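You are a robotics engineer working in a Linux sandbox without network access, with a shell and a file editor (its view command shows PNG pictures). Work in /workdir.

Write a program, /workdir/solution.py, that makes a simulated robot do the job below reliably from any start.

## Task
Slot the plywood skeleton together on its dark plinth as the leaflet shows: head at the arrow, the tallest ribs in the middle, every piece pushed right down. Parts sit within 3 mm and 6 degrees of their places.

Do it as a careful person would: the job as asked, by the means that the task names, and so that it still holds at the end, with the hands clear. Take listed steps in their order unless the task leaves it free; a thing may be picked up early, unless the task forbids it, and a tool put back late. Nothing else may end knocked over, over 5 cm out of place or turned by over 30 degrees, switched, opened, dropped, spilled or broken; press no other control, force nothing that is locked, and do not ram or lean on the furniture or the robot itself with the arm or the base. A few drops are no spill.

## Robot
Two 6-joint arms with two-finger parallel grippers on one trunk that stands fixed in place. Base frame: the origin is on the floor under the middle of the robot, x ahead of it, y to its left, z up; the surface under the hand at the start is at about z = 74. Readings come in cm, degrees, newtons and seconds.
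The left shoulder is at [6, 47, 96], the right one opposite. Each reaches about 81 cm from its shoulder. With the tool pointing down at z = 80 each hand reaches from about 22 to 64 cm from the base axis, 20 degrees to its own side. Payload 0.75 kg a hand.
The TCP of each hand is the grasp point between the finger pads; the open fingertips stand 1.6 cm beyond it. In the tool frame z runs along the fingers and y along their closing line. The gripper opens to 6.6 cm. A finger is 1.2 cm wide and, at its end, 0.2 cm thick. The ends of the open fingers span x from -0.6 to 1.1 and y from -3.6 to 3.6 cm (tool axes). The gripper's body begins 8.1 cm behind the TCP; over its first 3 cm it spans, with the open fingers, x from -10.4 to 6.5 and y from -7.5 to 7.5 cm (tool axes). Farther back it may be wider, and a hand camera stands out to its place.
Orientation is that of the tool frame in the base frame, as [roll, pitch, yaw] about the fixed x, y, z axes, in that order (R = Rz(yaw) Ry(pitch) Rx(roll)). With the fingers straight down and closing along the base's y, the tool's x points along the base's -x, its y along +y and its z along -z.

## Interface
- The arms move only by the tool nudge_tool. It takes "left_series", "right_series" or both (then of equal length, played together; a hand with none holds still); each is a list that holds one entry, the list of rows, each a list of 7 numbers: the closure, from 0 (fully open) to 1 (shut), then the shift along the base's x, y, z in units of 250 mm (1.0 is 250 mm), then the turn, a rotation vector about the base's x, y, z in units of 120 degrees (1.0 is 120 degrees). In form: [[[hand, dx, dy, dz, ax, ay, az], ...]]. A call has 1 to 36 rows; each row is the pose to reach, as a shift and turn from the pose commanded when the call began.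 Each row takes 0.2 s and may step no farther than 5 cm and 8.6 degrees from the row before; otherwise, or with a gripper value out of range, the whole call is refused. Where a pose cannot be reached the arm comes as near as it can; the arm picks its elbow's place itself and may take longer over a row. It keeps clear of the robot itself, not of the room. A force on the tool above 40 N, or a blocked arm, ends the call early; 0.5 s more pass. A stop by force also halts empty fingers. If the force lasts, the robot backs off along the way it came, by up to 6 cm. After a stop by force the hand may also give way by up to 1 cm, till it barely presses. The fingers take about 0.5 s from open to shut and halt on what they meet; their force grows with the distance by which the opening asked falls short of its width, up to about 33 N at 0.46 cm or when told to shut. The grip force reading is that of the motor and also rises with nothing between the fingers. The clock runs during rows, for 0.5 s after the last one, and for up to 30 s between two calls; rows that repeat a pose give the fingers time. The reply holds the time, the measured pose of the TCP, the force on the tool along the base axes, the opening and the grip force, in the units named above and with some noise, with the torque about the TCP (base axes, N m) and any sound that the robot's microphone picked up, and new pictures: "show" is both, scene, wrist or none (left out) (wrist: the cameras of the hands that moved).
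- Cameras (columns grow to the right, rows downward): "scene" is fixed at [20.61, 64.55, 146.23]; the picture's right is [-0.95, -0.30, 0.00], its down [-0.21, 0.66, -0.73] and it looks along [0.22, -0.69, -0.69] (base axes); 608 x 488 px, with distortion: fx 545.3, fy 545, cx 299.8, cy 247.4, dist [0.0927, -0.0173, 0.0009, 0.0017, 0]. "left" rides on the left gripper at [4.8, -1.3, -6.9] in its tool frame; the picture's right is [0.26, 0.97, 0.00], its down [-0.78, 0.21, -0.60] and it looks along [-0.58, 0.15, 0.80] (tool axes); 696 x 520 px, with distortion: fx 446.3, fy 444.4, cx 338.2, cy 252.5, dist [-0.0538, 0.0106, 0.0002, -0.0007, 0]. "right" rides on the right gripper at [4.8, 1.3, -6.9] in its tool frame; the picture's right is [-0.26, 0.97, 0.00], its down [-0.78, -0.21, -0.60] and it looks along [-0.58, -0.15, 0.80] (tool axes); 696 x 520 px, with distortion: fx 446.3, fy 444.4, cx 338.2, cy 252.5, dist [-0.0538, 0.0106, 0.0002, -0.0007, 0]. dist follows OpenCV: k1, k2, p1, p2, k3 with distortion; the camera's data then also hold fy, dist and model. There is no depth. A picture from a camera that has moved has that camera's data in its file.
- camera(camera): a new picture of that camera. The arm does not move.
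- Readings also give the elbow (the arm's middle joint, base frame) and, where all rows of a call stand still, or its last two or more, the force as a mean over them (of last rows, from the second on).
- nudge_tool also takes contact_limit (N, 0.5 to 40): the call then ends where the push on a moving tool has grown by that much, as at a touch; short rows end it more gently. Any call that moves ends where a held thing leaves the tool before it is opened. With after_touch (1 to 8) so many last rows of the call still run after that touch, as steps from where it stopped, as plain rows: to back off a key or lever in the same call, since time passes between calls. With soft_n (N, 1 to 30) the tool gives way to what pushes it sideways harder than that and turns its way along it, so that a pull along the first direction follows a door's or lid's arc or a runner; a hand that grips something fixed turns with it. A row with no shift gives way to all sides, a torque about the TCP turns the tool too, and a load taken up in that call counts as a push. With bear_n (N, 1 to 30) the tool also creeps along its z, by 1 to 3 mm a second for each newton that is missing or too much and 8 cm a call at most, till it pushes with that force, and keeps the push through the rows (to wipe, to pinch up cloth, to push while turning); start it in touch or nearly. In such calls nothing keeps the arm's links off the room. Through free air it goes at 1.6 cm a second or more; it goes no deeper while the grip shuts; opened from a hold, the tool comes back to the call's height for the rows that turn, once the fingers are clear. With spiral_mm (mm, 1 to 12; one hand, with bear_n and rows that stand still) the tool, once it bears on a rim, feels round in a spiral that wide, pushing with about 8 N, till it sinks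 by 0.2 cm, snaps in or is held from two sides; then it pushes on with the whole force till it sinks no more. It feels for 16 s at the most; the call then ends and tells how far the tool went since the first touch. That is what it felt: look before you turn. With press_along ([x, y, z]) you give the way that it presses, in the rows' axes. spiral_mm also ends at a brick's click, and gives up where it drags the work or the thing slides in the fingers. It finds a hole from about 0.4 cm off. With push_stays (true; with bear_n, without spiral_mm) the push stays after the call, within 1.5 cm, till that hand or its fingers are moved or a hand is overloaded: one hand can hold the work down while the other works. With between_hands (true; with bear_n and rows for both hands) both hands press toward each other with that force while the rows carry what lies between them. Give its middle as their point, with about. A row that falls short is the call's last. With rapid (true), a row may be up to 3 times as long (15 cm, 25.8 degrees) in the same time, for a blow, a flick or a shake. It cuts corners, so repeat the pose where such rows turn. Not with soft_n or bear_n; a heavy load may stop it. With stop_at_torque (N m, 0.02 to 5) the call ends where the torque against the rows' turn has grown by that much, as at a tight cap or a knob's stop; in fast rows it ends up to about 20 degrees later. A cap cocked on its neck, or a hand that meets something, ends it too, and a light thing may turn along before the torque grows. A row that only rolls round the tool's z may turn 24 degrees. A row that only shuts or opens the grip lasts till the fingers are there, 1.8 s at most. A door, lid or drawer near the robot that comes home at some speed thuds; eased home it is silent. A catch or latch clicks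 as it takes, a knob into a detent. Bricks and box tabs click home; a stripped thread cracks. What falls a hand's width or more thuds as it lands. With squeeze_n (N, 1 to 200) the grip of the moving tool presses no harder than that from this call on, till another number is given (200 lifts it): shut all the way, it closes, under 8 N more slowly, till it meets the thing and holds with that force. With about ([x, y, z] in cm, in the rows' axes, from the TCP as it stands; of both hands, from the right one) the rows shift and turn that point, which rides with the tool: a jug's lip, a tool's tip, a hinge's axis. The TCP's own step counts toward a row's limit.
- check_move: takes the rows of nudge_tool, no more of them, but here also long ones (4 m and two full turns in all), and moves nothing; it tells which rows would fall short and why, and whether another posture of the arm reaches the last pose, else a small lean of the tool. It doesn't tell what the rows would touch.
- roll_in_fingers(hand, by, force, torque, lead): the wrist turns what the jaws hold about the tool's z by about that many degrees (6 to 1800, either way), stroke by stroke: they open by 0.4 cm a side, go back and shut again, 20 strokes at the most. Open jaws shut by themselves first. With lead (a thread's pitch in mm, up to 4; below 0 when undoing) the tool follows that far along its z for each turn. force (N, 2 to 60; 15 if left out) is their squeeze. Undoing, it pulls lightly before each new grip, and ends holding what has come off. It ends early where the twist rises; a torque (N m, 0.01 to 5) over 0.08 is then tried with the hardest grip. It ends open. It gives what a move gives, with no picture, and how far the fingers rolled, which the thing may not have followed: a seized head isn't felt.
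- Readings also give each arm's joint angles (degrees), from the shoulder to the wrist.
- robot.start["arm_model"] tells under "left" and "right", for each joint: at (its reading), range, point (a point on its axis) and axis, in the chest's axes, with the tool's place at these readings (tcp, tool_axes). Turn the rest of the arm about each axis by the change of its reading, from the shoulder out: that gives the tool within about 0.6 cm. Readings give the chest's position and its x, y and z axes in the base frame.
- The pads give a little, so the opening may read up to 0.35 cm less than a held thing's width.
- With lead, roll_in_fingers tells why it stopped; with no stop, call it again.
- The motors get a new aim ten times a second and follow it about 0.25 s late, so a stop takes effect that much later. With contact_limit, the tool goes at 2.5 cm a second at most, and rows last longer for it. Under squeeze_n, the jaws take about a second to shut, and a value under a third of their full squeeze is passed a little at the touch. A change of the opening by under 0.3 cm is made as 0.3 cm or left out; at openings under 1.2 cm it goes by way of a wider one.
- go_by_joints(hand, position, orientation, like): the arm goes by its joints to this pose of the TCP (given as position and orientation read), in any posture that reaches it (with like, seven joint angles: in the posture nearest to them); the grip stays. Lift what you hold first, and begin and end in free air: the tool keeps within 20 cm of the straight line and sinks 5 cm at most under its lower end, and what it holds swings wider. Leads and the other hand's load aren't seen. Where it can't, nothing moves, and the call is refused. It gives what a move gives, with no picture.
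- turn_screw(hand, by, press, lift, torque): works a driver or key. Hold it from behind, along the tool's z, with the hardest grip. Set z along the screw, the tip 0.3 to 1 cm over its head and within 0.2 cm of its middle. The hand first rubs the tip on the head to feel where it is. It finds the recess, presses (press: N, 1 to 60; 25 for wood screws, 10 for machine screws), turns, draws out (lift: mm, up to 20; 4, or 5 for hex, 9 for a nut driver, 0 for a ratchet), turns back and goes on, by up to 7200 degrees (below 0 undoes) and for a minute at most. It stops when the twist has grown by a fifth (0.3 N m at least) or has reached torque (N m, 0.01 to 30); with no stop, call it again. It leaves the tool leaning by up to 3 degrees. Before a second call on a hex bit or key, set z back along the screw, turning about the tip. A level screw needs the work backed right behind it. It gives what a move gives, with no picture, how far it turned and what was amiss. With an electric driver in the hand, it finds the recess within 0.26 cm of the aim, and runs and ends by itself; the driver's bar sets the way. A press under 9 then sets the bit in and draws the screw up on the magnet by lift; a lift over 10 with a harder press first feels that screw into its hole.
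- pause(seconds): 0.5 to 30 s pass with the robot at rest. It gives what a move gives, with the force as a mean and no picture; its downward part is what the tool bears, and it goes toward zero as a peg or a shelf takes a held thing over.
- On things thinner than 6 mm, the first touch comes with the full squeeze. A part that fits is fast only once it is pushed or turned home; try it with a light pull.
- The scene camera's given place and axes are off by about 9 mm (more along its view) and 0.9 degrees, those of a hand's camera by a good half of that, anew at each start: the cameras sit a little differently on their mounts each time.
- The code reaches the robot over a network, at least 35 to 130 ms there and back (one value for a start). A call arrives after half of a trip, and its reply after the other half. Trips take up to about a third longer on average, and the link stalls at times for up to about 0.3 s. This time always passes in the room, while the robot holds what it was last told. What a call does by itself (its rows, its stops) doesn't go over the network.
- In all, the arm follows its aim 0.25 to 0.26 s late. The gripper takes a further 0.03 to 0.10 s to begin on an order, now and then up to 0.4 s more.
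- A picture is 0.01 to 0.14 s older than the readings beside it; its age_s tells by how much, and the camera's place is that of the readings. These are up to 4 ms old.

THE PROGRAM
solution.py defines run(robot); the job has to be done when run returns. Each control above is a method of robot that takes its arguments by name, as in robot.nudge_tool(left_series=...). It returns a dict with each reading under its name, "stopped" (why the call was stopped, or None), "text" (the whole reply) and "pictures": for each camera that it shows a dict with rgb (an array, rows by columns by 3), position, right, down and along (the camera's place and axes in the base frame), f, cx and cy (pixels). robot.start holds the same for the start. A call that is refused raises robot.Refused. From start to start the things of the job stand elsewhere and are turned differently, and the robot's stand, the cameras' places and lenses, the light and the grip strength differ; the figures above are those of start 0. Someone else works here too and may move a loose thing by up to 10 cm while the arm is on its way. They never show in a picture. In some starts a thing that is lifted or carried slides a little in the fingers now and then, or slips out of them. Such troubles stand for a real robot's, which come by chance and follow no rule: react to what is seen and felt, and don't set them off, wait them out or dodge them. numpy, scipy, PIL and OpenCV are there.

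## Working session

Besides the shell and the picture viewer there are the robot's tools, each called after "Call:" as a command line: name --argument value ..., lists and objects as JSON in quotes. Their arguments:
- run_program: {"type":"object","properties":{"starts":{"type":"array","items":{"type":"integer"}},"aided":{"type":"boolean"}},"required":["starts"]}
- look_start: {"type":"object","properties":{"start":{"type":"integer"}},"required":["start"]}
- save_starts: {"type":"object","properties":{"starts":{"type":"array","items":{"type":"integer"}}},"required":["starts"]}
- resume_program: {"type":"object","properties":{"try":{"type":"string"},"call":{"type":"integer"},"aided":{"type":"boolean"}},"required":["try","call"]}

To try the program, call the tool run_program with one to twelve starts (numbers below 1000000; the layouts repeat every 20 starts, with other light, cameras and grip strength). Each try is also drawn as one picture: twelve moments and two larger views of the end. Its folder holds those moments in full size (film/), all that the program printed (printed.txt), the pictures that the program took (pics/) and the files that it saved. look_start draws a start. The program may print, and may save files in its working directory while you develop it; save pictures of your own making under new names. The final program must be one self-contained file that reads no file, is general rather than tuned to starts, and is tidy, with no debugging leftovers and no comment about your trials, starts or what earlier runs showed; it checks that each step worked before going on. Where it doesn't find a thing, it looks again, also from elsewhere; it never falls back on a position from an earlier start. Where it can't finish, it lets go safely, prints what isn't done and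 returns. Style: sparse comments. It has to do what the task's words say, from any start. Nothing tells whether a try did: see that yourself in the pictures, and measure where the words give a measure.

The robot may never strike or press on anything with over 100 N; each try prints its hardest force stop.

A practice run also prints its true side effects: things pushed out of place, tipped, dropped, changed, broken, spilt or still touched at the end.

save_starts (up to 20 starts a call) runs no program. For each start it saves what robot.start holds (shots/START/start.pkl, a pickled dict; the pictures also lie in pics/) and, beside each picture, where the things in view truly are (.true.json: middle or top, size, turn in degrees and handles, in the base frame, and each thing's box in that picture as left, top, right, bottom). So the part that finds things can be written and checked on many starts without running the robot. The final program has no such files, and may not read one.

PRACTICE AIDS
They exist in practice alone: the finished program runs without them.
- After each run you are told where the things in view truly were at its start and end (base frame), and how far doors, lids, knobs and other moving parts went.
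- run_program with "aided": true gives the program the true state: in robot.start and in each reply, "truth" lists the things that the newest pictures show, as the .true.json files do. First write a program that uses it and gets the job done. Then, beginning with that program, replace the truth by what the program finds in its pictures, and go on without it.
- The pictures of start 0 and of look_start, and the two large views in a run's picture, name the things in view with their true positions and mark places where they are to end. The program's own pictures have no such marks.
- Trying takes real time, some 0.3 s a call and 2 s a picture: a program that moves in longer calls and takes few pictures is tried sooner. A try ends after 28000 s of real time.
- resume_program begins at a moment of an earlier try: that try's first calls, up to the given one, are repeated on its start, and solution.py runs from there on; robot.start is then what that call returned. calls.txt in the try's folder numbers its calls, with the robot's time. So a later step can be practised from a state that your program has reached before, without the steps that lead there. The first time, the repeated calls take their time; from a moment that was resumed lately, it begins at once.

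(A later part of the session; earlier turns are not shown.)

```bash
cd /workdir; cat src/e_arm.py src/f_find.py
```

```text
# ---------------------------------------------------------------- arms

JOINTS = [0, 1, 3, 4, 5, 6]
TIPS = shift(0.39, 0, 1.52)
DOWN = turn(y=180)
WRIST = (-0.39, 0, -21.5)
OPEN, EMPTY, LONGEST = 6.6, 0.2, 59.3
WANDER = np.array([0.07, 0.07, 0.07, 0.17, 0.17, 0.17])


class Arm:
    """Poses are those of the hand's frame (between the fingertips), as the filter believes them."""

    def __init__(self, world, side):
        self.world, self.side, self.sign = world, side, 1 if side == 'left' else -1
        start = world.robot.start
        model, chest = start['arm_model'][side], np.array(start['chest position'])
        self.zero, self.range = np.array(model['at'])[JOINTS], np.array(model['range'])[JOINTS]
        self.pivots, axes = np.array(model['point'])[JOINTS] + chest, np.array(model['axis'])[JOINTS]
        self.axes = axes / norm(axes, axis=1)[:, None]
        self.tool = pose(model['tcp'] + chest, Rotation.from_matrix(np.transpose(model['tool_axes'])).as_matrix())
        self.errors = world.allot(np.array([2, 2, 2, 2, 2, 2, 0, 1, 1.5, 1.5, 1.5, 0.0]))
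        self.wander = world.allot(WANDER)
        self.q, self.opening = self.zero, OPEN
        self.read(start)
        self.home, self.aim = self.q, self.q + self.friction(self.q)[0]
        self.forget_lag()
        picture = start['pictures'][side]
        given = pose(picture['position'], np.c_[picture['right'], picture['down'], picture['along']])
        mount = inv(self.reading @ TIPS) @ given
        mount = pose((4.4, -1.26 * self.sign, -8.435), Rotation.from_matrix(mount[:3, :3]).as_matrix())
        self.camera = Body(world, 'camera').attach(self, mount, (0.4, 0.4, 0.65, 0.4, 0.4, 0.4))
        self.fingers, self.palm = [finger(1), finger(-1)], palm(self.sign)

    def chain(self, q):
        """The tool's pose, and each joint's axis and a point on it."""
        R, t, axes, pivots = np.eye(3), np.zeros(3), [], []
        for axis, pivot, angle in zip(self.axes, self.pivots, q - self.zero):
            axes.append(R @ axis)
            pivots.append(R @ pivot + t)
            step = rot(axis * angle)
            t, R = t + R @ (pivot - step @ pivot), R @ step
        return pose(t, R) @ self.tool, np.array(axes), np.array(pivots)

    @staticmethod
    def levers(axes, pivots, point):
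        return (axes[:, 0] * (point[1] - pivots[:, 1]) - axes[:, 1] * (point[0] - pivots[:, 0])) / 40

    def hand(self, q):
        T, axes, pivots = self.chain(q)
        errors, levers = self.world.x[self.errors], self.levers(axes, pivots, T[:3, 3])
        T, axes, pivots = self.chain(q + errors[:6] - errors[6:] * levers)
        return T @ TIPS @ twist(self.world.x[self.wander]), axes, pivots, levers

    def pose(self):
        key = self.q.tobytes() + self.world.x[self.errors.start:self.wander.stop].tobytes()
        if key != getattr(self, 'key', None):
            self.key, self.posed = key, self.hand(self.q)
        return self.posed[0].copy()

    def jacobian(self):
        J = np.zeros((6, len(self.world.x)))
        J[:, self.wander] = adjoint(self.pose())
        _, axes, pivots, levers = self.posed
        screws = np.c_[np.cross(pivots, axes) * RAD, axes].T
        J[:, self.errors] = np.c_[screws, -screws * levers]
        return J

    def pieces(self, T=None, gap=None):
        T, gap = self.pose() if T is None else T, self.gap if gap is None else gap
        return [(self.palm, T)] + [(shape, T @ shift(y=side * gap / 2)) for side, shape in zip((1, -1), self.fingers)]

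    def load(self):
        return next((body for body in self.world.bodies if body.parent is self), None)

    def cloud(self, gap=None, loaded=True):
        """Points on the hand and on what it holds, in the hand's frame."""
        items = self.pieces(np.eye(4), gap) + [(body.shape, body.local()) for body in [self.load()] if body and loaded]
        return np.vstack([apply(T, shape.points) for shape, T in items])

    def links(self, q):
        pivots = self.hand(q)[2]
        return np.r_[np.linspace(pivots[1], pivots[2], 10), np.linspace(pivots[2], pivots[4], 12)]

    def stretch(self, T):
        return norm(apply(T, WRIST) - self.pivots[1])

    def reach(self, T, seed=None):
        """Joint angles that reach the pose with something to spare, or None."""
        if not 22 < self.stretch(T) < LONGEST + 2.5:
            return None
        q, miss = self.solve(T, self.home if seed is None else seed)
        pivots = self.chain(q)[2]
        spare = min((q - self.range[:, 0]).min(), (self.range[:, 1] - q).min(), q[4] - 12)
        return q if miss < 0.1 and spare > 4 and norm(pivots[4] - pivots[1]) < LONGEST else None

    def solve(self, goal, q, model=None):
        """Joint angles for the pose, starting from q, and by how much they miss it."""
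        weights = np.array([1, 1, 1, 0.35, 0.35, 0.35])
        for _ in range(40):
            T, axes, pivots = (model or self.hand)(q)[:3]
            miss = offset(T, goal) * weights
            J = np.c_[np.cross(axes, T[:3, 3] - pivots) * RAD, axes].T * weights[:, None]
            step = np.linalg.solve(J.T @ J + 2e-4 * np.eye(6), J.T @ miss)
            q, before = np.clip(q + step / max(1, abs(step).max() / 20), *self.range.T), q
            if abs(q - before).max() < 0.01:
                break
        return q, norm(miss)

    def read(self, reply):
        turned = Rotation.from_euler('xyz', reply[self.side + '_orientation'], degrees=True)
        self.reading = pose(reply[self.side + '_position'], turned.as_matrix())
        self.gap = reply[self.side + '_finger_gap']
        self.force = np.array(reply[self.side + '_contact_force'])
        q = self.solve(self.reading, np.array(reply[self.side + '_joint angles'])[JOINTS], self.chain)[0]
        world, kept = self.world, np.exp(-(norm(q - self.q) + 0.2) / 40)
        world.x[self.wander] *= kept
        world.P[self.wander] *= kept
        world.P[:, self.wander] *= kept
        world.P[self.wander, self.wander] += np.diag((1 - kept ** 2) * WANDER ** 2)
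        self.q = q

    def friction(self, q):
        """The aim that holds each joint against its weight, and the further aim that sets it moving."""
        _, axes, pivots = self.chain(q)
        lever = self.levers(axes, pivots, pivots[4])
        return lever * (0, 1.2, 0.4, 0, 0, 0), np.array([0.14, 0.55 + 0.52 * abs(lever[1]), 0.5, 0.18, 0.22, 0.18])

    def forget_lag(self):
        self.lag, self.lag_doubt = np.zeros((6, 2)), np.tile(np.diag([0.4, 0.12]) ** 2, (6, 1, 1))

    def aim_for(self, q, ways):
        weight, slack = self.friction(q)
        return q + weight + self.lag[:, 0] + ways * np.maximum(slack + self.lag[:, 1], 0)

    def learn_lag(self, ways, travel):
        for j, error in enumerate(self.aim - self.aim_for(self.q, ways)):
            h, C = np.array([1, ways[j]]), self.lag_doubt[j]
            C += np.diag([(0.04 + 0.008 * travel) ** 2, (0.002 * travel) ** 2])
            if ways[j] and abs(error) < 3:
                gain = C @ h / (h @ C @ h + 0.16 ** 2)
                self.lag[j] += gain * error
                C -= np.outer(gain, h @ C)

    def play(self, aims, **options):
        """Sends joint aims as rows."""
        poses, before = [], self.chain(self.aim)[0]
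        for aim in aims:
            T = self.chain(aim)[0]
            d = offset(before, T)
            count = int(max(norm(d[:3]) / 4.8, norm(d[3:]) / 8.3)) + 1
            poses += [moved(before, d * (i + 1) / count) for i in range(count)]
            before = T
        before = self.chain(self.aim)[0]
        for part in np.array_split(poses, (len(poses) + 35) // 36):
            rows = [[1 - self.opening / OPEN, *(offset(before, T) / np.repeat((25, 120), 3)).tolist()] for T in part]
            try:
                reply = self.world.robot.nudge_tool(**{self.side + '_series': [rows]}, **options)
            except self.world.robot.Refused as refusal:
                raise Trouble(f'a move of the {self.side} arm was refused: {refusal}')
            self.world.read(reply)
            before = part[-1]
            if reply['stopped'] or 'out of reach' in reply['text']:
                self.aim = self.q + self.friction(self.q)[0] * (not reply['stopped'])
                self.forget_lag()
                raise Trouble(f'the {self.side} arm was stopped: {reply["stopped"] or "out of reach"}')
        self.aim = aims[-1]
        if self.load() and self.gap < EMPTY:
            raise Trouble(f'the {self.load().name} slipped out of the fingers')

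    def glide(self, path, free=True):
        """Moves through close joint angles, taking up each joint's slack where it turns round."""
        start = before = mark = self.q
        ways, aims = np.zeros(6), []
        for q in path:
            going = abs(q - mark) > 0.045
            turned = going & (np.sign(q - mark) != ways)
            ways, mark = np.where(going, np.sign(q - mark), ways), np.where(going, q, mark)
            if not aims and len(path) > 1 and turned[1:3].any():
                aims.append(self.aim_for(before, 0.8 * ways))
            aims.append(self.aim_for(q, ways))
            before = q
        self.play(aims + aims[-1:] * int(norm(before - start) > 4))
        if free:
            self.learn_lag(ways, norm(before - start))

    def follow(self, poses, free=True):
        path = [self.q]
        for T in poses:
            path.append(self.solve(T, path[-1])[0])
        self.glide(path[1:], free)

    def move(self, goal, step=1.0, free=True):
        here = self.pose()
        d = offset(here, goal)
        count = max(int(max(norm(d[:3]), norm(d[3:]) / 3) / step + 0.99), 1)
        self.follow([moved(here, d * (i + 1) / count) for i in range(count)], free)

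    def miss(self, goal, point=(0, 0, 0)):
        return norm(offset(self.pose() @ pose(point), goal @ pose(point)) * (1, 1, 0.4, 0.06, 0.06, 0.06))

    def settle(self, goal, within, point=(0, 0, 0), tries=5, free=True):
        """Moves until that point of the hand is within the distance of its goal."""
        for _ in range(tries):
            if self.miss(goal, point) < within:
                break
            self.move(goal, free=free)

    def jaws(self, opening, squeeze=200):
        self.opening = float(np.clip(opening, 0, OPEN))
        self.play([self.aim_for(self.q, np.zeros(6))] * 2, squeeze_n=squeeze)

    def open(self):
        if self.gap < OPEN - 0.5:
            self.jaws(OPEN)


def hand_at(p, yaw, tilt):
    """Fingers down, then tilted to point toward the heading `yaw`; the camera trails on the near side."""
    return pose(p) @ turn(z=yaw) @ turn(y=-tilt) @ DOWN


# ---------------------------------------------------------------- finding things

CELL = 0.4
GRID_X, GRID_Y = np.arange(14, 82, CELL), np.arange(-60, 60, CELL)
ON_TABLE = np.array([1, 1, 0.01, 0.03, 0.03, 3.0])
IN_GROOVE = np.array([0.35, 0.04, 0.01, 1.2, 0.2, 0.6])
KIT = [name for name in SHAPES if name != 'backbone' for _ in range(1 if name == 'neck crosspiece' else 2)]


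def recalled(world, views):
    """Yields the views, each with the arms as they stood when it was taken."""
    now = world.reply
    try:
        for view in views:
            world.read(view.reply)
            yield view
    finally:
        world.read(now)


def mosaic(world, views, colours, height):
    """How much each spot at that height above the table shows one of the colours."""
    total, count = 0.4 * 0.05, 0.05
    for view in recalled(world, views):
        shade = np.max([view.colours[colour] for colour in colours], 0)
        value, seen = view.plan(shade, inv(world.table.pose()) @ view.arm.camera.pose(), GRID_X[:, None], GRID_Y, height)
        total, count = total + value * seen, count + seen
    return (total / count).astype(np.float32)


def best_places(layers, count, yaws):
    """Matches layers of (map, [(polygon, weight)]) at all places; gives scores with poses on the table."""
    reach = int(max(norm(polygon, axis=1).max() for _, areas in layers for polygon, _ in areas) / CELL) + 1
    scores = []
    for yaw in yaws:
        score = 0
        for shade, areas in layers:
            kernel = np.zeros((2 * reach + 1,) * 2, np.float32)
            for polygon, weight in areas:
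                mask = np.zeros(kernel.shape, np.uint8)
                corners = (np.array(polygon) @ rot((0, 0, yaw))[:2, :2].T / CELL + reach)[:, ::-1]
                cv2.fillPoly(mask, [np.round(corners * 16).astype(np.int32)], 1, shift=4)
                kernel += mask * np.float32(weight / mask.sum())
            score = score + cv2.filter2D(shade, -1, kernel, borderType=cv2.BORDER_CONSTANT)
        scores.append(score)
    scores, places = np.array(scores), []
    for _ in range(count):
        k, i, j = np.unravel_index(scores.argmax(), scores.shape)
        places.append((scores[k, i, j], shift(GRID_X[i], GRID_Y[j]) @ turn(z=yaws[k])))
        scores[abs((yaws - yaws[k] + 180) % 360 - 180) < 25, max(i - 6, 0):i + 7, max(j - 6, 0):j + 7] = -9
    return places


def framed(width, depth, rim=1.0):
    """A filled rectangle that counts for a match, in a frame that counts against it."""
    sides = [(rectangle(k * (width + rim + 0.4) / 2, 0, rim, depth), -0.2) for k in (1, -1)]
    sides += [(rectangle(0, k * (depth + rim + 0.4) / 2, width, rim), -0.2) for k in (1, -1)]
    return [(rectangle(0, 0, width - 0.4, depth - 0.4), 1)] + sides


def plinth_places(world, views):
    yaws = np.arange(0, 360, 4)
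    layers = [(mosaic(world, views, ['brown'], 1.4), framed(22.4, 10.8)),
              (mosaic(world, views, ['white'], 1.4), [(rectangle(-4.2, -4, 6.4, 1.6), 0.5)])]
    return best_places(layers, 2, yaws)


def rack_places(world, views, body):
    shade = mosaic(world, views, ['grey', 'wood'], body.shape.top)
    return best_places([(shade, framed(body.shape.length, body.shape.width))], 4, np.arange(-90, 90, 3))


def leaflet_places(world, views):
    areas = [(rectangle(2, 0, 3.6, 41), 1), (rectangle(-2, 0, 3.6, 41), -1)]
    areas += [(rectangle(1, y, 2, 3), -0.2) for y in (-23, 23)]
    return best_places([(mosaic(world, views, ['white'], 0), areas)], 2, np.arange(-60, 61, 3))


def holder_places(world, views):
    def stripe(x0, x1, weight):
        return [(rectangle((x0 + x1) / 2, y, x1 - x0, 0.5), weight * w) for y, w in ((0, 1), (2.5, -0.25), (-2.5, -0.25))]

    upper = stripe(-15, 10, 1) + stripe(13, 18, -0.2) + stripe(-20, -16.5, -0.2)
    lower = stripe(8, 16, 0.4) + stripe(-18, -13, -0.2)
    layers = [(mosaic(world, views, ['wood'], z), areas) for z, areas in ((3.8, upper), (1.5, lower))]
    return best_places(layers, 4, np.arange(0, 360, 3))


def shown(view, shape, T):
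    """A measure of how much of the shape is in the picture."""
    u = view.pixels(apply(inv(view.arm.camera.pose()) @ T, shape.points))
    return np.mean(view.inside(u) & view.at(view.free, u)) * np.ptp(u, axis=0).max() ** 0.3


def confirm(world, views, body, places, fitted, sigma=1.0, least=0.55):
    """Puts the body at that one of the places where its edges fit best."""
    def fit(place):
        body.attach(world.table, place, ON_TABLE * (sigma, sigma, 1, 1, 1, sigma))
        return sum(share or 0 for view in recalled(world, views) for share in world.observe(view, fitted).values())

    before, best, every = world.snapshot(), (least, None), views
    for _, place in places:
        if any(other.parent is world.table and other is not body and other.shape.colour != 'wood' and
               other.shape.distance(apply(inv(other.local()) @ place, [(0, 0, 1)]), 2) < 2 for other in world.bodies):
            continue
        T = world.table.pose() @ place @ fitted[0].offset(body)
        ranks = [shown(view, fitted[0].shape, T) for view in recalled(world, every)]
        views = [every[i] for i in np.argsort(ranks)[::-1][:3]]
        score = fit(place) / len(views)
        if score > best[0]:
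            best = score, world.snapshot()
        world.restore(before)
    if best[1]:
        world.restore(best[1])
    return bool(best[1])


def name_parts(world, views, racks):
    """Matches the kit's pieces to the outlines that stand in the racks' grooves."""
    x, z = np.meshgrid(np.arange(-5, 5, 0.2), np.arange(1.3, 13, 0.2))
    grooves = [(rack, shift(0, y, rack.shape.floor)) for rack in racks for y in rack.shape.grooves]
    wood = [[] for _ in grooves]
    for view in recalled(world, views):
        for found, (rack, local) in zip(wood, grooves):
            value, seen = view.plan(view.colours['wood'], inv(rack.pose() @ local) @ view.arm.camera.pose(), x, 0, z)
            found.append(np.where(seen, value, 0.8))
    wood = [np.sort(found, 0)[:2].mean(0) - 0.5 for found in wood]

    def mask(name, way, along):
        corners = (SHAPES[name].outline * (way, 1) + (along + 5, -1.3)) / 0.2
        return cv2.fillPoly(np.zeros(x.shape, np.uint8), [np.round(corners * 16).astype(np.int32)], 1, shift=4)

    stands = [(way, along) for way in (1, -1) for along in np.arange(-2.4, 2.5, 0.2)]
    scores = {name: np.einsum('gij,sij->gs', wood, [mask(name, *stand) for stand in stands]) for name in set(KIT)}
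    parts = [world.add(name, SHAPES[name]) for name in KIT]

    def stand(part, g, s):
        (rack, local), (way, along) = grooves[g], stands[s]
        return part.attach(rack, local @ shift(along) @ turn(z=180 * (way < 0)), IN_GROOVE)

    table = np.array([scores[name].max(1) for name in KIT])
    tenants = dict(zip(*linear_sum_assignment(-table.T)))
    for g, k in tenants.items():
        stand(parts[k], g, scores[KIT[k]][g].argmax())
    for view in recalled(world, views):
        world.observe(view, parts)

    # The outlines overlap, so the likelier names are then weighed by their edges.
    before, votes, ways = world.snapshot(), np.full(table.shape, -999.0), {}
    for g, k in tenants.items():
        part, T = parts[k], parts[k].pose()
        ranks = [shown(view, part.shape, T) for view in recalled(world, views)]
        best = [views[i] for i in np.argsort(ranks)[::-1][:4]]
        for name in {KIT[k], *(name for name in scores if scores[name][g].max() > table[:, g].max() - 60)}:
            part.shape = SHAPES[name]
            halves = np.arange(len(stands)).reshape(2, -1)[:1 + (name == 'skull half')]
            for s in (half[scores[name][g, half].argmax()] for half in halves):
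                stand(part, g, s)
                vote = 0
                for view in recalled(world, best):
                    world.observe(view, [part], 0.4)
                    vote += world.evidence(view, part, part.shape, np.eye(4))
                ways[name, g] = max(ways.get((name, g), (-999, 0)), (vote, s))
                votes[np.array(KIT) == name, g] = ways[name, g][0]
                world.restore(before)
        part.shape = SHAPES[part.name]
    world.dbg=votes,table,tenants
    for g, k in zip(*linear_sum_assignment(-votes.T)):
        stand(parts[k], g, ways[KIT[k], g][1])
    return parts


def face_arrow(world, views, body):
    """Turns the plinth round if its white arrow shows at the other end."""
    inner = np.array([[4, 1, 1], [2, 2, 2], [1, 3, 2], [1, 2, 3]]) @ np.array(ARROW) / 6
    contrast = 0
    for view in recalled(world, views):
        camera = inv(body.pose()) @ view.arm.camera.pose()
        for way in (1, -1):
            white, seen = view.plan(view.colours['white'], camera, *(way * inner.T), 1.4)
            contrast += way * (white * seen).sum()
    if contrast < 0:
        body.attach(world.table, body.local() @ turn(z=180), ON_TABLE * 0.3)
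    return abs(contrast) > 1.5


def find_plinth(world, views, body):
    """Finds the plinth in one view, then brings the others into line with it, which calibrates the arms."""
    found = [(plinth_places(world, [view]), view) for view in views]
    before, best = world.snapshot(), (0.5, None)
    for places, first in sorted(found, key=lambda item: -item[0][0][0])[:4]:
        if confirm(world, [first], body, places, [body], 3, 0.85):
            shares = {}
            for least in (0.88, 0.88, 0.7):
                ranks = [shown(view, body.shape, body.pose()) for view in recalled(world, views)]
                rest = [views[i] for i in np.argsort(ranks)[::-1] if not shares.get(views[i])]
                shares.update({view: world.observe(view, [body], least)[body] for view in recalled(world, rest)})
            score = min(np.mean([share for view, share in shares.items() if share is not None and view.arm is arm] or 0)
                        for arm in world.arms)
            best = max(best, (score, world.snapshot()), key=lambda item: item[0])
        world.restore(before)
        if best[0] > 0.85:
            break
    if best[1]:
        world.restore(best[1])
    return bool(best[1]) and face_arrow(world, views, body)


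def find_rack(world, views, body):
    """Finds a rack, and then how far it extends."""
    body.shape = rack(7)
    if not confirm(world, views, body, rack_places(world, views, body), [body]):
        return False
    options = [(rack(count), shift(y=3.6 * k)) for count, ks in ((7, (-1, 0, 1)), (8, (-1.5, -0.5, 0.5, 1.5))) for k in ks]
    scores = np.zeros(len(options))
    for view in recalled(world, views):
        if world.observe(view, [body])[body]:
            scores += [world.evidence(view, body, *option) for option in options]
    body.shape, local = options[scores.argmax()]
    body.attach(world.table, body.local() @ local, ON_TABLE * 0.2)
    return True
```

```bash
cd /workdir; cat src/g_room.py src/h_plan.py
```

```text
# ---------------------------------------------------------------- ways through the room

class Room:
    """What an arm has to keep clear of."""

    def __init__(self, arm, without=(), more=(), alone=False):
        world, other = arm.world, arm.world.other(arm)
        things = [(body.shape, body.pose()) for body in world.known() if body.parent is not arm and body not in without]
        things += [*more, (TRUNK, np.eye(4))]
        self.things = [(shape, inv(T)) for shape, T in things]
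        corners = [apply(T, np.vstack([face for face, _ in shape.faces])) for shape, T in things]
        self.boxes = np.array([(c.min(0), c.max(0)) for c in corners]).reshape(-1, 2, 3)
        self.floor = world.table.pose()[2, 3]
        self.top = max([self.floor + 13] + [c[:, 2].max() for c, (s, _) in zip(corners, things) if s.colour == 'wood'])
        self.arm, self.others = arm, []
        if not alone:
            self.avoid(other, [other.q])

    def avoid(self, other, postures, close=False):
        hands = np.vstack([apply(other.hand(q)[0], other.cloud(loaded=not close)) for q in postures])
        links = np.vstack([other.links(q) for q in postures])
        self.others = [(cKDTree(hands), 0.7 if close else 2.5), (cKDTree(links), 7)]

    def apart(self, q):
        """How far the arm's links keep from the other arm."""
        links = self.arm.links(q)
        return min([tree.query(links)[0].min() - thickness - 4.5 for tree, thickness in self.others], default=9)

    def clearance(self, points, within=4.0):
        least = min(within, points[:, 2].min() - self.floor)
        near = ((self.boxes[:, 0] < points.max(0) + least) & (self.boxes[:, 1] > points.min(0) - least)).all(1)
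        for i in np.flatnonzero(near):
            low, high = self.boxes[i]
            close = points[((points > low - max(least, 0)) & (points < high + max(least, 0))).all(1)]
            if len(close):
                least = min(least, self.things[i][0].distance(apply(self.things[i][1], close), max(least, 0.01)))
        for tree, thickness in self.others:
            least = min(least, tree.query(points[::2], distance_upper_bound=within + thickness)[0].min() - thickness)
        return least


def within_reach(arm, T):
    """The pose, drawn toward the shoulder if it lies too far out."""
    way = apply(T, WRIST) - arm.pivots[1]
    far = np.sqrt(max((LONGEST - 1.5) ** 2 - way[2] ** 2, 100))
    return pose(way * (1, 1, 0) * min(far / norm(way[:2]) - 1, 0)) @ T


def climb(arm, room, cloud, q):
    """Postures that lead up from q, each step where there is most room, and how low the hand reaches in each."""
    def step(x, y):
        after = arm.solve(within_reach(arm, shift(x, y, 2.5) @ T), postures[-1])[0]
        return room.clearance(apply(arm.hand(after)[0], cloud), 2.4) - 0.1 * np.hypot(x, y), after

    postures, bottoms = [q], []
    while True:
        T = arm.hand(postures[-1])[0]
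        bottoms.append(apply(T, cloud)[:, 2].min())
        if bottoms[-1] > room.top + 7 or len(postures) > 10:
            return postures, np.array(bottoms)
        steps = [step(0, 0)]
        steps += [step(x, y) for x, y in ((0.7, 0), (-0.7, 0), (0, 0.7), (0, -0.7)) if steps[0][0] < 2.3]
        postures.append(max(steps, key=lambda item: item[0])[1])


def routes(arm, end, room, cloud):
    """Lists of postures from here to the end, the better ones first. A load is carried as low as may be."""
    distance = norm(offset(arm.pose(), arm.hand(end)[0]) * (1, 1, 0.3, 0.2, 0.2, 0.2))
    if distance < 10:
        yield [arm.q, end]
    climbs, random = [climb(arm, room, cloud, q) for q in (arm.q, end)], np.random.default_rng(0)

    def up_to(level):
        return [postures[:1 + (bottoms < level).sum()] for postures, bottoms in climbs]

    low = np.arange(max(bottoms[0] for _, bottoms in climbs) - 0.5, room.top + 7, 2.5)
    for level in [*low[:9 * bool(arm.load())], room.top + 2, room.top + 6, *low]:
        out, back = up_to(level)
        yield out + back[::-1]
    for _ in range(40):
        ends, aside = up_to(room.top + random.uniform(-8, 8)), pose(random.normal((-6, 8 * arm.sign, 2), (7, 7, 3)))
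        middle = [arm.solve(within_reach(arm, aside @ arm.hand(way[-1])[0]), way[-1])[0] for way in ends]
        yield ends[0] + middle + ends[1][::-1]


def paced(arm, corners, room, cloud, margins, wanted):
    """Rows of joint angles through the corners, shorter where things are near; None if the way is not free."""
    marks = np.array([apply(arm.hand(q)[0], box((0, 6), (0, 6), (0, -20))) for q in corners])
    lengths = np.maximum(norm(np.diff(marks, axis=0), axis=2).max(1), abs(np.diff(corners, axis=0)).max(1) / 2.2)
    along = np.r_[0, np.cumsum(lengths + 1e-6)]
    path, s, step = [], 0, 0.8
    while s < along[-1]:
        s = min(s + step, along[-1])
        path.append(np.array([np.interp(s, along, angles) for angles in np.transpose(corners)]))
        free = min(room.clearance(apply(arm.hand(path[-1])[0], cloud)), room.apart(path[-1]))
        if free < min(wanted, margins[0] - 0.25 + 0.1 * s, margins[1] - 0.25 + 0.1 * (along[-1] - s)):
            return None
        step = min(np.clip(free, 0.8, 3.4), step + 0.7, 0.8 + 0.4 * (along[-1] - s))
    return path


def travel(arm, goal):
    end = arm.reach(goal)
    if end is None:
        raise Trouble(f'the {arm.side} arm cannot reach there')
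    room, cloud = Room(arm), arm.cloud()
    margins = [min(room.clearance(apply(T, cloud)), room.apart(q)) for T, q in ((arm.pose(), arm.q), (goal, end))]
    for wanted in (1.8, 0.7):
        for corners in routes(arm, end, room, cloud):
            if path := paced(arm, corners, room, cloud, margins, wanted):
                return arm.glide(path)
        margins = np.subtract(margins, 0.3)
    raise Trouble(f'the {arm.side} arm finds no free way')


def first_free(arm, poses, room, cloud, wanted):
    for T in (within_reach(arm, T) for T in poses):
        if room.clearance(apply(T, cloud)) > wanted and arm.reach(T) is not None:
            return T
    raise Trouble(f'the {arm.side} arm finds no room there')


def park(arm):
    goal = hand_at((30, 34 * arm.sign, 103), -25 * arm.sign, 5)
    if arm.miss(goal) > 3:
        travel(arm, goal)


def make_way(arm, poses):
    """Sends the other arm off if it stands near the way through these poses."""
    room, cloud = Room(arm, arm.world.bodies), arm.cloud()
    postures = [arm.q] + [arm.solve(within_reach(arm, raised(T, h)), arm.home)[0] for T in poses for h in (10, 0)]
    passed = [q for a, b in zip(postures, postures[1:]) for q in np.linspace(a, b, 5)[1:]]
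    if min(min(room.clearance(apply(arm.hand(q)[0], cloud), 2), room.apart(q)) for q in passed) < 2:
        park(arm.world.other(arm))


def looking_at(arm, point, yaw, dip, distance):
    """The hand's pose that shows the point a little below the open fingers."""
    camera = pose(point) @ turn(z=yaw) @ turn(y=90 + dip) @ shift(z=-distance) @ turn(y=-7) @ turn(z=90)
    return camera @ inv(arm.camera.local())


def vantage(arm, frame, subjects, keep_off=(), unlike=()):
    """A free pose from which the camera measures the subjects well at the frame, above all along its y.

    The other hand is to pass the poses `keep_off`, and is taken to stand at the first of them.
    """
    world, other, point = arm.world, arm.world.other(arm), frame[:3, 3]
    room, cloud, scene = Room(arm), arm.cloud(), world.known()
    room.avoid(other, [other.q] + [other.solve(T, other.q)[0] for T in keep_off])
    ground = room.boxes[[shape.colour in ('grey', 'brown', 'wood') for shape, _ in room.things], :, 1]
    way = point - arm.pivots[1]
    ahead, options = np.arctan2(way[1], way[0]) / RAD, []
    for aside, dip in itertools.product(range(-60, 61, 20), (28, 42, 58)):
        for distance in (15, 18, 22, 27, 33):
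            T = looking_at(arm, point, ahead + aside, dip, distance)
            P = apply(T, cloud)
            unknown = (P[:, 1] < ground.min()) | (P[:, 1] > ground.max())
            if P[unknown, 2].min(initial=999) > room.floor + 13 and room.clearance(P, 2.1) > 2 and \
                    (q := arm.reach(T)) is not None and room.apart(q) > 2:
                options.append(T)
                break
    stand = next(iter(keep_off), other.pose())
    poses = [stand @ body.local() if body.parent is other else body.pose() for body in scene]
    items = [(body.shape, T) for body, T in zip(scene, poses)] + other.pieces(stand)
    wooden = np.array([shape.colour == 'wood' for shape, _ in items] + [False] * 4)

    def doubt(T):
        to_camera, view, total = inv(T @ arm.camera.local()), arm.view, 0
        view.render([(shape, to_camera @ M) for shape, M in items + arm.pieces(T)])
        for group in subjects:
            information = np.diag(np.repeat((10.0, 0.2), 3))
            for i in map(scene.index, group):
                P, N, bare = view.samples(items[i][0], to_camera @ poses[i], i, real=False)
                if len(P) >= 20:
                    u, G = view.motion(apply(inv(frame) @ poses[i], P), to_camera @ frame)
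                    G, weight = (G * N[..., None]).sum(1), np.where(wooden[view.at(view.item, u + 2 * N)], 0.2, 1)
                    information += without_swell(G, weight * 4 / max(1, len(P) / 100), bare).T @ G
            total += np.diag(np.linalg.inv(information)) @ (0.3, 1, 0.3, 0.001, 0.001, 0.001)
        return total * (1 + 8 * any(norm(offset(T, old)[3:]) < 25 for old in unlike))

    if not options:
        raise Trouble(f'the {arm.side} camera finds no place to look from')
    return min(options, key=doubt)


# ---------------------------------------------------------------- places and grips

class Place:
    """Where a piece is to sit on a base. It first meets something `lead` above that, near its point `seat`."""

    def __init__(self, name, base, nominal, seat, lead, supports=()):
        self.name, self.base, self.nominal, self.lead, self.supports = name, base, nominal, lead, supports
        self.seat, self.part = np.array([0, 0, seat]), None
        self.overhangs = bool(supports) and abs(nominal[0, 3]) > 9

    def pose(self):
        shifts = []
        for support in self.supports:
            joint = apply(inv(support.nominal) @ self.nominal, self.seat) * (1, 0, 1)
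            shifts.append(apply(support.part.offset(self.base), joint) - apply(support.nominal, joint))
        return self.base.pose() @ pose(np.mean(shifts or [np.zeros(3)], 0)) @ self.nominal

    def seat_part(self, part):
        """Takes the piece to sit here. From the backbone on, the skeleton's pieces go with one another."""
        parent = self.supports[0].part if len(self.supports) == 1 else self.base
        self.part = part.attach(parent, inv(parent.pose()) @ self.pose(), SEATED * 1.5, self.seat)
        for legs in self.supports if len(self.supports) == 2 else ():
            legs.part.attach(part, inv(part.pose()) @ legs.part.pose(), SEATED, legs.seat + (0, 0, 5.5))

    def error(self, part):
        return untwist(about(-self.seat, inv(self.pose()) @ part.pose()))


def leaflet_steps(base):
    def across(name, x, z, seat, lead, supports=()):
        return Place(name, base, shift(x, 0, z) @ turn(z=90), seat, lead, supports)

    legs = [across('pair of legs', x, 0.5, 0, 0.9) for x in (-9, 9)]
    spine = [Place('backbone', base, shift(z=5), 1, 2.6, legs)]
    ribs = [[across(name, way * x, 4, 3.6, 2.8, spine) for way in (-1, 1)] for name, x in zip(RIBS, (1, 3, 5, 7))]
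    tails = [across('tail bone', x, z, 1.5, 2.8, spine) for x, z in ((14, 4.2), (11.6, 5.2))]
    neck = [across('neck crosspiece', -13.4, 7.2, 1.4, 2.4, spine)]
    skulls = [Place('skull half', base, shift(-13.4, y, 7.6), 1.4, 2.4, neck) for y in (-1.4, 1.4)]
    return [legs, spine, *ribs, tails[:1], tails[1:], neck, skulls]


def groove_places(part, rack):
    """The rack's grooves that are free for the piece."""
    taken = [body.local()[1, 3] for body in part.world.bodies if body.parent is rack and body is not part]
    middle = (part.shape.outline[:, 0].max() + part.shape.outline[:, 0].min()) / 2
    return [Place(part.name, rack, shift(0, y, rack.shape.floor) @ turn(z=yaw) @ shift(-middle), 0,
                  rack.shape.top - rack.shape.floor)
            for y in rack.shape.grooves if all(abs(y - other) > 1 for other in taken) for yaw in (0, 180)]


# Spots to grip, in the piece's plane: x, z, the width across its edges (0: by its faces) and a cost.
SPOTS = {name: [(0, height - 1.5, 1.35, 0) if height > 8 else (0, height - 0.75, 0, 0.8),
                (0, height - 1.3, 0, 0.6), (1.5, 3.6, 0, 0.9), (1.9, 2.8, 0, 1.1)] for name, height in RIBS.items()}
SPOTS.update({'pair of legs': [(0, 4.2, 0, 0), (1.8, 4.2, 0, 0.6)],
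              'backbone': [(x, 2.05, 0, (x / 6) ** 2) for x in (0, 2, -2, 4, -4, 6, -6)],
              'tail bone': [(0, 3.3, 0, 0), (1.15, 1.5, 0, 0.8)],
              'neck crosspiece': [(0, 1.4, 5, 0), (1.5, 1, 0, 0.8)],
              'skull half': [(-0.3, 2.7, 0, 0), (-1.3, 2.5, 0, 0.3), (-2.9, 1.9, 0, 0.8)]})


class Grip:
    """The hand's pose in the piece's frame. A leaning hand turns the piece square to its pads."""

    def __init__(self, held, lean, width, cost):
        self.held, self.local, self.cost = held, held @ turn(x=lean), cost
        self.by_edges, self.width = width > 0, width or PLY
        self.opening, self.release = min(self.width + 1.3, OPEN), self.width + 0.65


def grips(name):
    symmetric = name not in ('backbone', 'skull half')
    leans = (0, 5, -5, 10, -10, 15, -15) if name == 'backbone' else (0,)
    for (x, z, width, cost), yaw, tilt, lean in itertools.product(SPOTS[name], (0, 180), range(0, 61, 5), leans):
        for side in (1, -1) if symmetric and x else (1,):
            held = hand_at((side * x, 0, z), yaw + 90 * (width > 0), tilt)
            yield Grip(held, lean, width, cost + (tilt / 45) ** 2 + (lean / 7) ** 2)


class Move:
    """One arm takes a piece with a grip and brings it to a place, perhaps turned round."""

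    def __init__(self, arm, part, grip, place, flip, cost):
        self.arm, self.part, self.grip, self.place, self.flip, self.cost = arm, part, grip, place, flip, cost


def best_move(arm, part, start, places, limit=9.0):
    """The cheapest way for the arm to bring the piece from the start pose to one of the places."""
    flips = [np.eye(4)] + [turn(z=180)] * (part.name not in ('backbone', 'skull half'))
    targets = [(place, flip, place.pose() @ flip) for place in places for flip in flips]
    options = []
    for grip in grips(part.name):
        first = [raised(start @ grip.local, h) for h in (0, 2.5)]
        far = max(map(arm.stretch, first))
        for place, flip, target in targets if far < LONGEST + 2 else ():
            second = [raised(target @ grip.held, h) for h in (0.15, place.lead + 1.2)]
            stretch = max(far, *map(arm.stretch, second))
            way = second[0][:3, 3] - arm.pivots[1]
            twisted = [norm(rotvec(T[:3, :3] @ hand_at(way, np.arctan2(way[1], way[0]) / RAD, 20)[:3, :3].T))
                       for T in (first[0], second[0])]
            if stretch < LONGEST + 2:
                cost = grip.cost + ramp(stretch, 54, 62) ** 2 * 1.5 + (max(twisted) / 130) ** 2
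                options.append((Move(arm, part, grip, place, flip, cost), first + second))
    room, best, seen = Room(arm, [part], [(part.shape, start)], True), None, {}
    empty = Room(arm, [part], alone=True)
    for move, poses in sorted(options, key=lambda option: option[0].cost):
        if move.cost > (best.cost if best else limit):
            break
        if move.grip not in seen:
            cloud = arm.cloud(move.grip.opening, False)
            free = min(room.clearance(apply(T, cloud), 0.6) for T in poses[:2])
            seen[move.grip] = free if free > 0.2 and all(arm.reach(T) is not None for T in poses[:2]) else -1
        free = seen[move.grip]
        if free > 0.2:
            cloud = arm.cloud(move.grip.release, False)
            free = min(free, *(empty.clearance(apply(T, cloud), 0.6) for T in poses[2:]))
        move.cost += 3 * (0.6 - free) + 6 * max(0.1 - free, 0)
        if free > -0.15 and move.cost < (best.cost if best else limit) and all(arm.reach(T) is not None for T in poses[2:]):
            best = move
    return best


def plan(world, parts, places, racks):
    """The moves that bring one of the pieces to one of the places, by way of a free groove if need be."""
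    def direct(part, start):
        return [move for move in (best_move(arm, part, start, places) for arm in world.arms) if move]

    plans = [[move] for part in parts for move in direct(part, part.pose())]
    for part in parts if min([moves[0].cost for moves in plans], default=9) > 3.5 else ():
        grooves = [groove for rack in racks for groove in groove_places(part, rack)]
        for groove in sorted(grooves, key=lambda groove: abs(groove.pose()[1, 3]))[:6]:
            for last in direct(part, groove.pose()):
                first = best_move(world.other(last.arm), part, part.pose(), [groove])
                plans += [[first, last]] if first else []
    if not plans:
        raise Trouble(f'no arm can bring the {places[0].name} to its place')
    return min(plans, key=lambda moves: sum(move.cost + 1 for move in moves))
```

```bash
cd /workdir; cat src/i_job.py; cat dev/mk.sh dev/rec.py dev/dump.py dev/trace.py
```

```text
# ---------------------------------------------------------------- the job

# Places of the left hand for a look over the table, with heading and tilt; the right hand mirrors them.
SURVEY = [((36, 12, 101), -30, -5), ((19, 12, 102), -15, 8), ((19, 32, 102), -15, 8), ((33, 44, 102), -100, 10),
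          ((50, 26, 98), -100, 5)]
BY_FACES, BY_EDGES = np.array([0.15, 0.05, 0.15, 1.5, 2, 1.5]), np.array([0.05, 0.15, 0.15, 3, 1.5, 2])
SEATED = np.array([0.06, 0.06, 0.15, 1.5, 1.2, 1.5])
NUDGED = np.array([0.15, 0.15, 0.005, 0.02, 0.02, 0.7])
TIPPED = np.array([0.01, 0.01, 0.01, 0.3, 1.2, 0.3])
LEAN = 10


class Job:
    def __init__(self, robot):
        self.world = world = World(robot)
        self.plinth, self.holder = world.add('plinth', plinth()), world.add('holder', holder())
        self.leaflet = world.add('leaflet', leaflet())
        self.racks = [world.add('rack', rack(7)) for _ in range(2)]
        self.parts = [world.add('backbone', SHAPES['backbone'])]
        self.parts[0].attach(self.holder, shift(z=self.holder.shape.floor), IN_GROOVE)
        self.steps = leaflet_steps(self.plinth)
        for arm in world.arms:
            world.find_mount(world.look(arm, robot.start['pictures'][arm.side]))

    def look_round(self, stray):
        views, random = [], np.random.default_rng(stray)
        for arm in self.world.arms:
            park(self.world.other(arm))
            for (x, y, z), yaw, tilt in SURVEY:
                aside = random.uniform(-1, 1, 4) * (4, 6, 2, 15) * (stray > 0)
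                T = hand_at((x, y * arm.sign, z) + aside[:3], yaw * arm.sign + aside[3], tilt)
                if arm.reach(T) is not None:
                    travel(arm, T)
                    views.append(self.world.look(arm))
        return views

    def survey(self):
        world, spine = self.world, self.parts[0]
        views = self.look_round(0)
        if not find_plinth(world, views, self.plinth):
            raise Trouble('the plinth was not found')
        for body in self.racks:
            if not find_rack(world, views, body):
                raise Trouble('a rack was not found')
        if not confirm(world, views, self.holder, holder_places(world, views), [spine]):
            raise Trouble('the backbone was not found')
        confirm(world, views, self.leaflet, leaflet_places(world, views), [self.leaflet])
        for view in recalled(world, views):
            world.observe(view, [self.plinth, *self.racks, spine, self.holder])
        self.parts += name_parts(world, views, self.racks)
        for view in recalled(world, views):
            world.observe(view, self.parts[1:])

    def see(self, arm, base, part=None, doubt=None):
        """Takes a picture and fits the base with what stands on it, and then the piece, more loosely if need be."""
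        world, view = self.world, self.world.look(arm)
        bodies = [body for body in base.family() if body is not part] + [part] * bool(part)
        for body in bodies:
            body.loosen(NUDGED * 0.05 if body is base else SEATED * 0.1)
        shares = world.observe(view, bodies)
        for factor in (1, 3) if doubt else ():
            if shares[part] == 0:
                before = world.snapshot()
                part.loosen(doubt[0] * factor, doubt[1])
                shares.update(world.observe(view, [part], 0.65))
                if not shares[part]:
                    world.restore(before)
        return shares

    def pick(self, move):
        arm, part, grip, world = move.arm, move.part, move.grip, self.world
        base = part.parent

        def hand(height):
            return raised(part.pose() @ grip.local, height)

        make_way(arm, [hand(0)])
        room, cloud = Room(arm), arm.cloud(OPEN)
        above = next(T for T in (within_reach(arm, hand(h)) for h in np.arange(4, 30, 1.5))
                     if room.clearance(apply(T, cloud)) > 2)
        travel(arm, above)
        if arm.gap < OPEN - 0.5:
            arm.jaws(OPEN)
        base.loosen(NUDGED)
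        part.loosen(IN_GROOVE * (0.3, 1, 1, 1, 1, 1))
        shares = self.see(arm, base, part, (SEATED * 1.5, (0, 0, 0)))
        if not (shares[base] or shares[part]) or shares[part] == 0:
            raise Trouble(f'the {part.name} is not where it was')
        arm.jaws(grip.opening)
        travel(arm, hand(2.5))
        arm.settle(hand(2.5), 0.2, tries=2)
        arm.move(hand(0.05), 0.7)
        arm.settle(hand(0), 0.13, tries=3)
        spot, sigma = grip.held[:3, 3], BY_EDGES if grip.by_edges else BY_FACES
        arm.jaws(0)
        if not -0.4 < arm.gap - grip.width < 0.25:
            raise Trouble(f'the fingers did not close on the {part.name}')
        slip = untwist(about(-spot, grip.local @ inv(arm.pose()) @ part.pose()))
        slip *= (0, 1, 1, 1, 0, 0) if grip.by_edges else (1, 0, 1, 0, 1, 0)
        part.attach(arm, inv(grip.held) @ about(spot, twist(slip)) @ move.flip, sigma, apply(move.flip, spot))
        move.spot, move.sigma = apply(move.flip, spot), sigma
        arm.move(raised(arm.pose(), 2.5), 0.6)
        base.loosen(NUDGED)

    def put(self, move):
        Fitting(self, move).run()

    def build(self):
        for step in self.steps:
            while free := [place for place in step if not place.part]:
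                loose = [part for part in self.parts if part.name == free[0].name and part.root() is not self.plinth]
                for move in plan(self.world, loose, free, self.racks):
                    self.pick(move)
                    self.put(move)


class Fitting:
    """Sets a held piece into its place, while the other hand's camera watches."""

    def __init__(self, job, move):
        self.job, self.world, self.move = job, job.world, move
        self.arm, self.part, self.place = move.arm, move.part, move.place
        self.watcher, self.base, self.lead = self.world.other(self.arm), self.place.base, self.place.lead
        T = self.place.pose()
        self.way = np.sign(T[:3, 1] @ (self.arm.pivots[1] - T[:3, 3]))
        self.vantages = []
        self.slant = (0, 0) if self.place.supports else (-0.28, LEAN)

    def hand(self, lift, aside=0.0, lean=0.0):
        leaning = about((0, self.way * PLY / 2, 0), turn(x=-self.way * lean))
        return self.place.pose() @ shift(0, self.way * aside, lift) @ leaning @ inv(self.part.local())

    def settle(self, goal, tries, free=True):
        self.arm.settle(goal, 0.08, apply(self.part.local(), self.place.seat), tries, free)

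    def look(self, touched=True):
        """Gives the piece's shift and turn from its place."""
        if touched:
            self.base.loosen(NUDGED)
            self.part.loosen(self.move.sigma, self.move.spot)
            self.world.P[self.arm.wander, self.arm.wander] += np.diag(WANDER ** 2)
            for support in self.place.supports:
                support.part.loosen(SEATED, support.seat)
            if self.place.overhangs:
                self.job.parts[0].loosen(TIPPED, (9 * np.sign(self.place.nominal[0, 3]), 0, -4))
        for arm in [self.arm] * (self.move.grip.by_edges or not touched) + [self.watcher]:
            self.job.see(arm, self.base, self.part, (self.move.sigma * 2, self.move.spot))
        return self.place.error(self.part) * (1, self.way, 1, 1, 1, 1)

    def arrive(self):
        arm = self.arm
        room, cloud = Room(arm, alone=True), arm.cloud()
        poses = [within_reach(arm, self.hand(self.lead + h, *self.slant)) for h in np.arange(1.5, 30)]
        above = next(T for T in poses if room.clearance(apply(T, cloud)) > 0.9)
        make_way(arm, [above])
        travel(arm, above)

    def watch(self):
        """Brings the other camera to a place that it has not had yet."""
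        frame = self.place.pose() @ pose(self.place.seat + (0, 0, min(self.lead, 1)))
        poses = [self.hand(min(self.lead, 1.5), *self.slant), self.hand(self.lead, *self.slant), self.hand(0)]
        self.vantages.append(vantage(self.watcher, frame, [[self.part], self.base.family()], poses, self.vantages))
        travel(self.watcher, self.vantages[-1])
        if self.watcher.gap < OPEN - 0.5:
            self.watcher.jaws(OPEN)
        self.base.loosen(NUDGED)
        self.look(False)

    def hover(self):
        self.arm.move(self.hand(self.lead + 0.45, *self.slant))
        self.look(False)
        self.settle(self.hand(self.lead + 0.4, *self.slant), 5)

    def sunk(self):
        """How far the joint has been pressed down, tipping the skeleton."""
        return (inv(self.place.pose()) @ self.base.pose() @ self.place.nominal)[2, 3]

    def into_slot(self, aside):
        self.arm.move(self.hand(1.7), 0.4, False)
        self.look()
        self.settle(self.hand(1.6, aside), 3, False)
        if not self.place.overhangs:
            self.arm.move(self.hand(0.1, aside), 0.3, False)
            return self.look()[2] < 0.6
        level = self.sunk()
        for lift in (1.15, 0.95, 0.7, 0.45, 0.2):
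            self.arm.move(self.hand(lift, aside * (lift > 0.8)), 0.2, False)
            error = self.look()
            if self.sunk() > level + 0.1:
                break
        return error[2] < 0.6

    def into_mortise(self):
        """Leans the piece so that its lower edge dips in, slides it to the far wall and rights it there."""
        def glide(*stations):
            self.arm.follow([self.hand(self.lead + z, y, lean) for y, z, lean in stations], False)

        glide(*((y, z, LEAN) for y, z in ((-0.28, 0.1), (-0.26, -0.15), (-0.1, -0.3), (0.15, -0.4), (0.4, -0.45))))
        push = 0.4
        while (error := self.look())[1] < -0.07 and push < 1:
            push += 0.3
            glide((push, -0.45, LEAN))
        if abs(error[0]) > 0.22 or abs(error[1]) > 0.2:
            return False
        glide(*((push * k, z, lean) for k, z, lean in
                ((1, -0.5, 8), (0.9, -0.55, 6), (0.8, -0.6, 4), (0.7, -0.7, 2), (0.5, -0.8, 0), (0.2, -0.9, 0))))
        return self.look()[2] < self.lead - 0.3

    def run(self):
        arm, part, place, base = self.arm, self.part, self.place, self.base
        self.arrive()
        for attempt, aside in enumerate((0, 0, 0.2, -0.2, 0, 0.3, -0.3, 0)):
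            if attempt in (0, 1, 4):
                self.watch()
            self.hover()
            if self.into_slot(aside) if place.supports else self.into_mortise():
                break
            arm.move(raised(arm.pose(), self.lead + 0.5 - place.error(part)[2]), 0.5, False)
        else:
            raise Trouble(f'the {part.name} does not go in')
        if not place.overhangs:
            arm.move(self.hand(-0.3), 0.3, False)
        arm.jaws(self.move.grip.release)
        place.seat_part(part)
        base.loosen(NUDGED)
        arm.move(within_reach(arm, raised(arm.pose(), 3)), 0.7)
        self.job.see(self.watcher, base, part, (SEATED * 2, place.seat))


def run(robot):
    job = Job(robot)
    job.survey()
    job.build()
    for arm in job.world.arms:
        park(arm)
#!/bin/sh
cd /workdir; cat src/[a-y]_*.py dev/rec.py dev/dump.py dev/trace.py > solution.py; for x in "$@"; do echo "$x" >> solution.py; done; python -m py_compile solution.py


# ---- dev only
import pickle, time, os, traceback
np.set_printoptions(precision=2, suppress=True, linewidth=170)
def _pack(r):
    r = dict(r)
    r['pictures'] = {k: dict(p, rgb=cv2.imencode('.png', p['rgb'], [cv2.IMWRITE_PNG_COMPRESSION, 1])[1]) for k, p in r.get('pictures', {}).items()}
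    return r
def _unpack(r):
    r = dict(r)
    r['pictures'] = {k: dict(p, rgb=cv2.imdecode(p['rgb'], 1)) for k, p in r.get('pictures', {}).items()}
    return r
def read_log(path):
    out = []
    with open(path, 'rb') as f:
        try:
            while True:
                x = pickle.load(f); out += x if isinstance(x, list) else [x]
        except EOFError: return out
class Log(list):
    def append(s, e):
        if not hasattr(s, 'f'): s.f = open('log.pkl' if os.getcwd() != '/workdir' else os.devnull, 'wb')
        pickle.dump(e, s.f); s.f.flush(); list.append(s, None)
class Recorder:
    def __init__(s, robot, replay=None, upto=None):
        s.robot, s.log, s.old = robot, Log(), []
        s.Refused = getattr(robot, 'Refused', KeyError)
        if replay:
            s.old = read_log(replay)[:None if upto is None else upto + 1]
        s.start = _unpack(s.old[0][2]) if s.old else robot.start
        s.log.append(('start', {}, _pack(s.start)))
    def __getattr__(s, name):
        def call(**kw):
            n = len(s.log)
            if n < len(s.old):
                if s.old[n][0] != name or set(s.old[n][1]) != set(kw): raise SystemExit('replay differs at %d: %s %s' % (n, name, list(kw)))
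                s.log.append(s.old[n]); return _unpack(s.old[n][2])
            if s.robot is None: raise SystemExit('replay ended')
            r = getattr(s.robot, name)(**kw); s.log.append((name, kw, _pack(r))); return r
        return call
    def save(s): pass

def _dump(job, f, tag):
    w = job.world; every = w.bodies + [w.table] + w.arms + [a.camera for a in w.arms]
    m = Dbg.move
    pickle.dump((len(w.robot.log), tag, w.x, w.P.astype(np.float32) * 1, [(b.name, b.slot, None if b.parent is None else every.index(b.parent), b.base, len(getattr(b.shape, 'grooves', []))) for b in w.bodies],
                 [None if p.part is None else w.bodies.index(p.part) for s in job.steps for p in s], m and (w.bodies.index(m.part), m.arm.side)), f); f.flush()


# ---- dev tracing
LOG = open('trace.txt', 'w', buffering=1) if os.getcwd() != '/workdir' else open('/workdir/tmp/trace.txt', 'w', buffering=1)
SEE = 'see' if os.getcwd() != '/workdir' else '/workdir/tmp/see'
os.makedirs(SEE, exist_ok=True)
_sf = open('states.pkl' if os.getcwd() != '/workdir' else os.devnull, 'wb')
class Dbg: move = None; n = 0; job = None
def F(v, k=2): return ' '.join('%.*f' % (k, x) for x in np.ravel(v))
def E6(e): return F(e[:3] * 10, 1) + ' |' + F(e[3:], 1)
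def note(*a):
    w = Dbg.job.world
    print('%d %.0fs' % (len(w.robot.log) - 1, w.reply['time_s']), *a, file=LOG)
def _overlay(world, view, point=None):
    scene = world.known(); world.draw(view, scene); C = inv(view.arm.camera.pose())
    im = (255 * (view.rgb / 255.) ** .75).astype(np.uint8)
    for i, b in enumerate(scene):
        M = C @ b.pose(); P = view.samples(b.shape, M, i, 5)[0]
        for x, y in np.round(view.pixels(apply(M, P))).astype(int): im[y, x] = (0, 255, 255) if b.shape.colour == 'wood' else (255, 0, 255)
    return im[::-1, ::-1, ::-1]
def wrap(cls, name):
    def deco(f):
        old = getattr(cls, name); setattr(cls, name, lambda *a, **k: f(old, *a, **k))
    return deco
def show(m):
    L = m.grip.held
    return '%s %s%s(%.0f,%.0f)t%.0f c%.1f' % (m.part.name, m.arm.side[0].upper(), 'e' if m.grip.by_edges else 'f', L[0, 3], L[2, 3], np.arccos(-L[2, 2]) / RAD, m.cost)
@wrap(Job, '__init__')
def _(old, job, robot): Dbg.job = job; old(job, robot)
@wrap(Job, 'see')
def _(old, job, arm, base, *more):
    _dump(job, _sf, arm.side); s = old(job, arm, base, *more); m = Dbg.move; n = len(job.world.robot.log) - 1
    cv2.imwrite('%s/%04d.jpg' % (SEE, n), _overlay(job.world, arm.view), [1, 88])
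    e = ''
    if m and base is m.place.base and (m.part.root() is base or m.part.parent is m.arm): e = ' err ' + E6(m.place.error(m.part)) + (' sunk %.1f' % (10 * (inv(m.place.pose()) @ base.pose() @ m.place.nominal)[2, 3]) if m.place.overhangs else '') + ' sd ' + F(job.world.doubt(m.part, base, m.place.seat)[:3] * 10, 1) + ' base ' + F(base.local()[:2, 3]) + ' %.1f' % heading(base.local())
    note(' see', arm.side[0], ''.join('-' if v is None else 'X' if v == 0 else str(min(int(v * 10), 9)) for v in s.values()) + e)
    return s
@wrap(Job, 'pick')
def _(old, job, m, *a):
    Dbg.move = None; note('PICK', show(m)); old(job, m, *a); note(' gap %.2f' % m.arm.gap, E6(untwist(m.grip.held @ m.part.local() @ m.flip)))
@wrap(Job, 'put')
def _(old, job, m, *a):
    Dbg.move = m; note('PUT', m.place.base.name, F(m.place.nominal[:2, 3], 1)); old(job, m, *a)
@wrap(Arm, 'glide')
def _(old, arm, path, *a, **k):
    old(arm, path, *a, **k); m = Dbg.move
    if m and m.arm is arm and m.part.parent is arm:
        note('  mv%d lag %s q %s -> %s' % (len(path), F(offset(arm.hand(path[-1])[0], arm.pose())[:3] * 10, 1), F(arm.q - path[-1], 1), E6(m.place.error(m.part))))
_vantage = vantage
def vantage(arm, frame, *a, **k):
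    T = _vantage(arm, frame, *a, **k); C = T @ arm.camera.local(); d = frame[:3, 3] - C[:3, 3]
    note(' vantage yaw %.0f dip %.0f dist %.0f' % (np.arctan2(d[1], d[0]) / RAD, -np.arcsin(d[2] / norm(d)) / RAD, norm(d))); return T
_run = run
def run(robot):
    t = time.time(); robot = Recorder(robot, *REPLAY)
    try: _run(robot)
    except Exception: print(traceback.format_exc().splitlines()[-1]); traceback.print_exc(file=LOG)
    finally: robot.save(); print('real %.0f cpu %.0f' % (time.time() - t, time.process_time()))
import sys
REPLAY = ()
```

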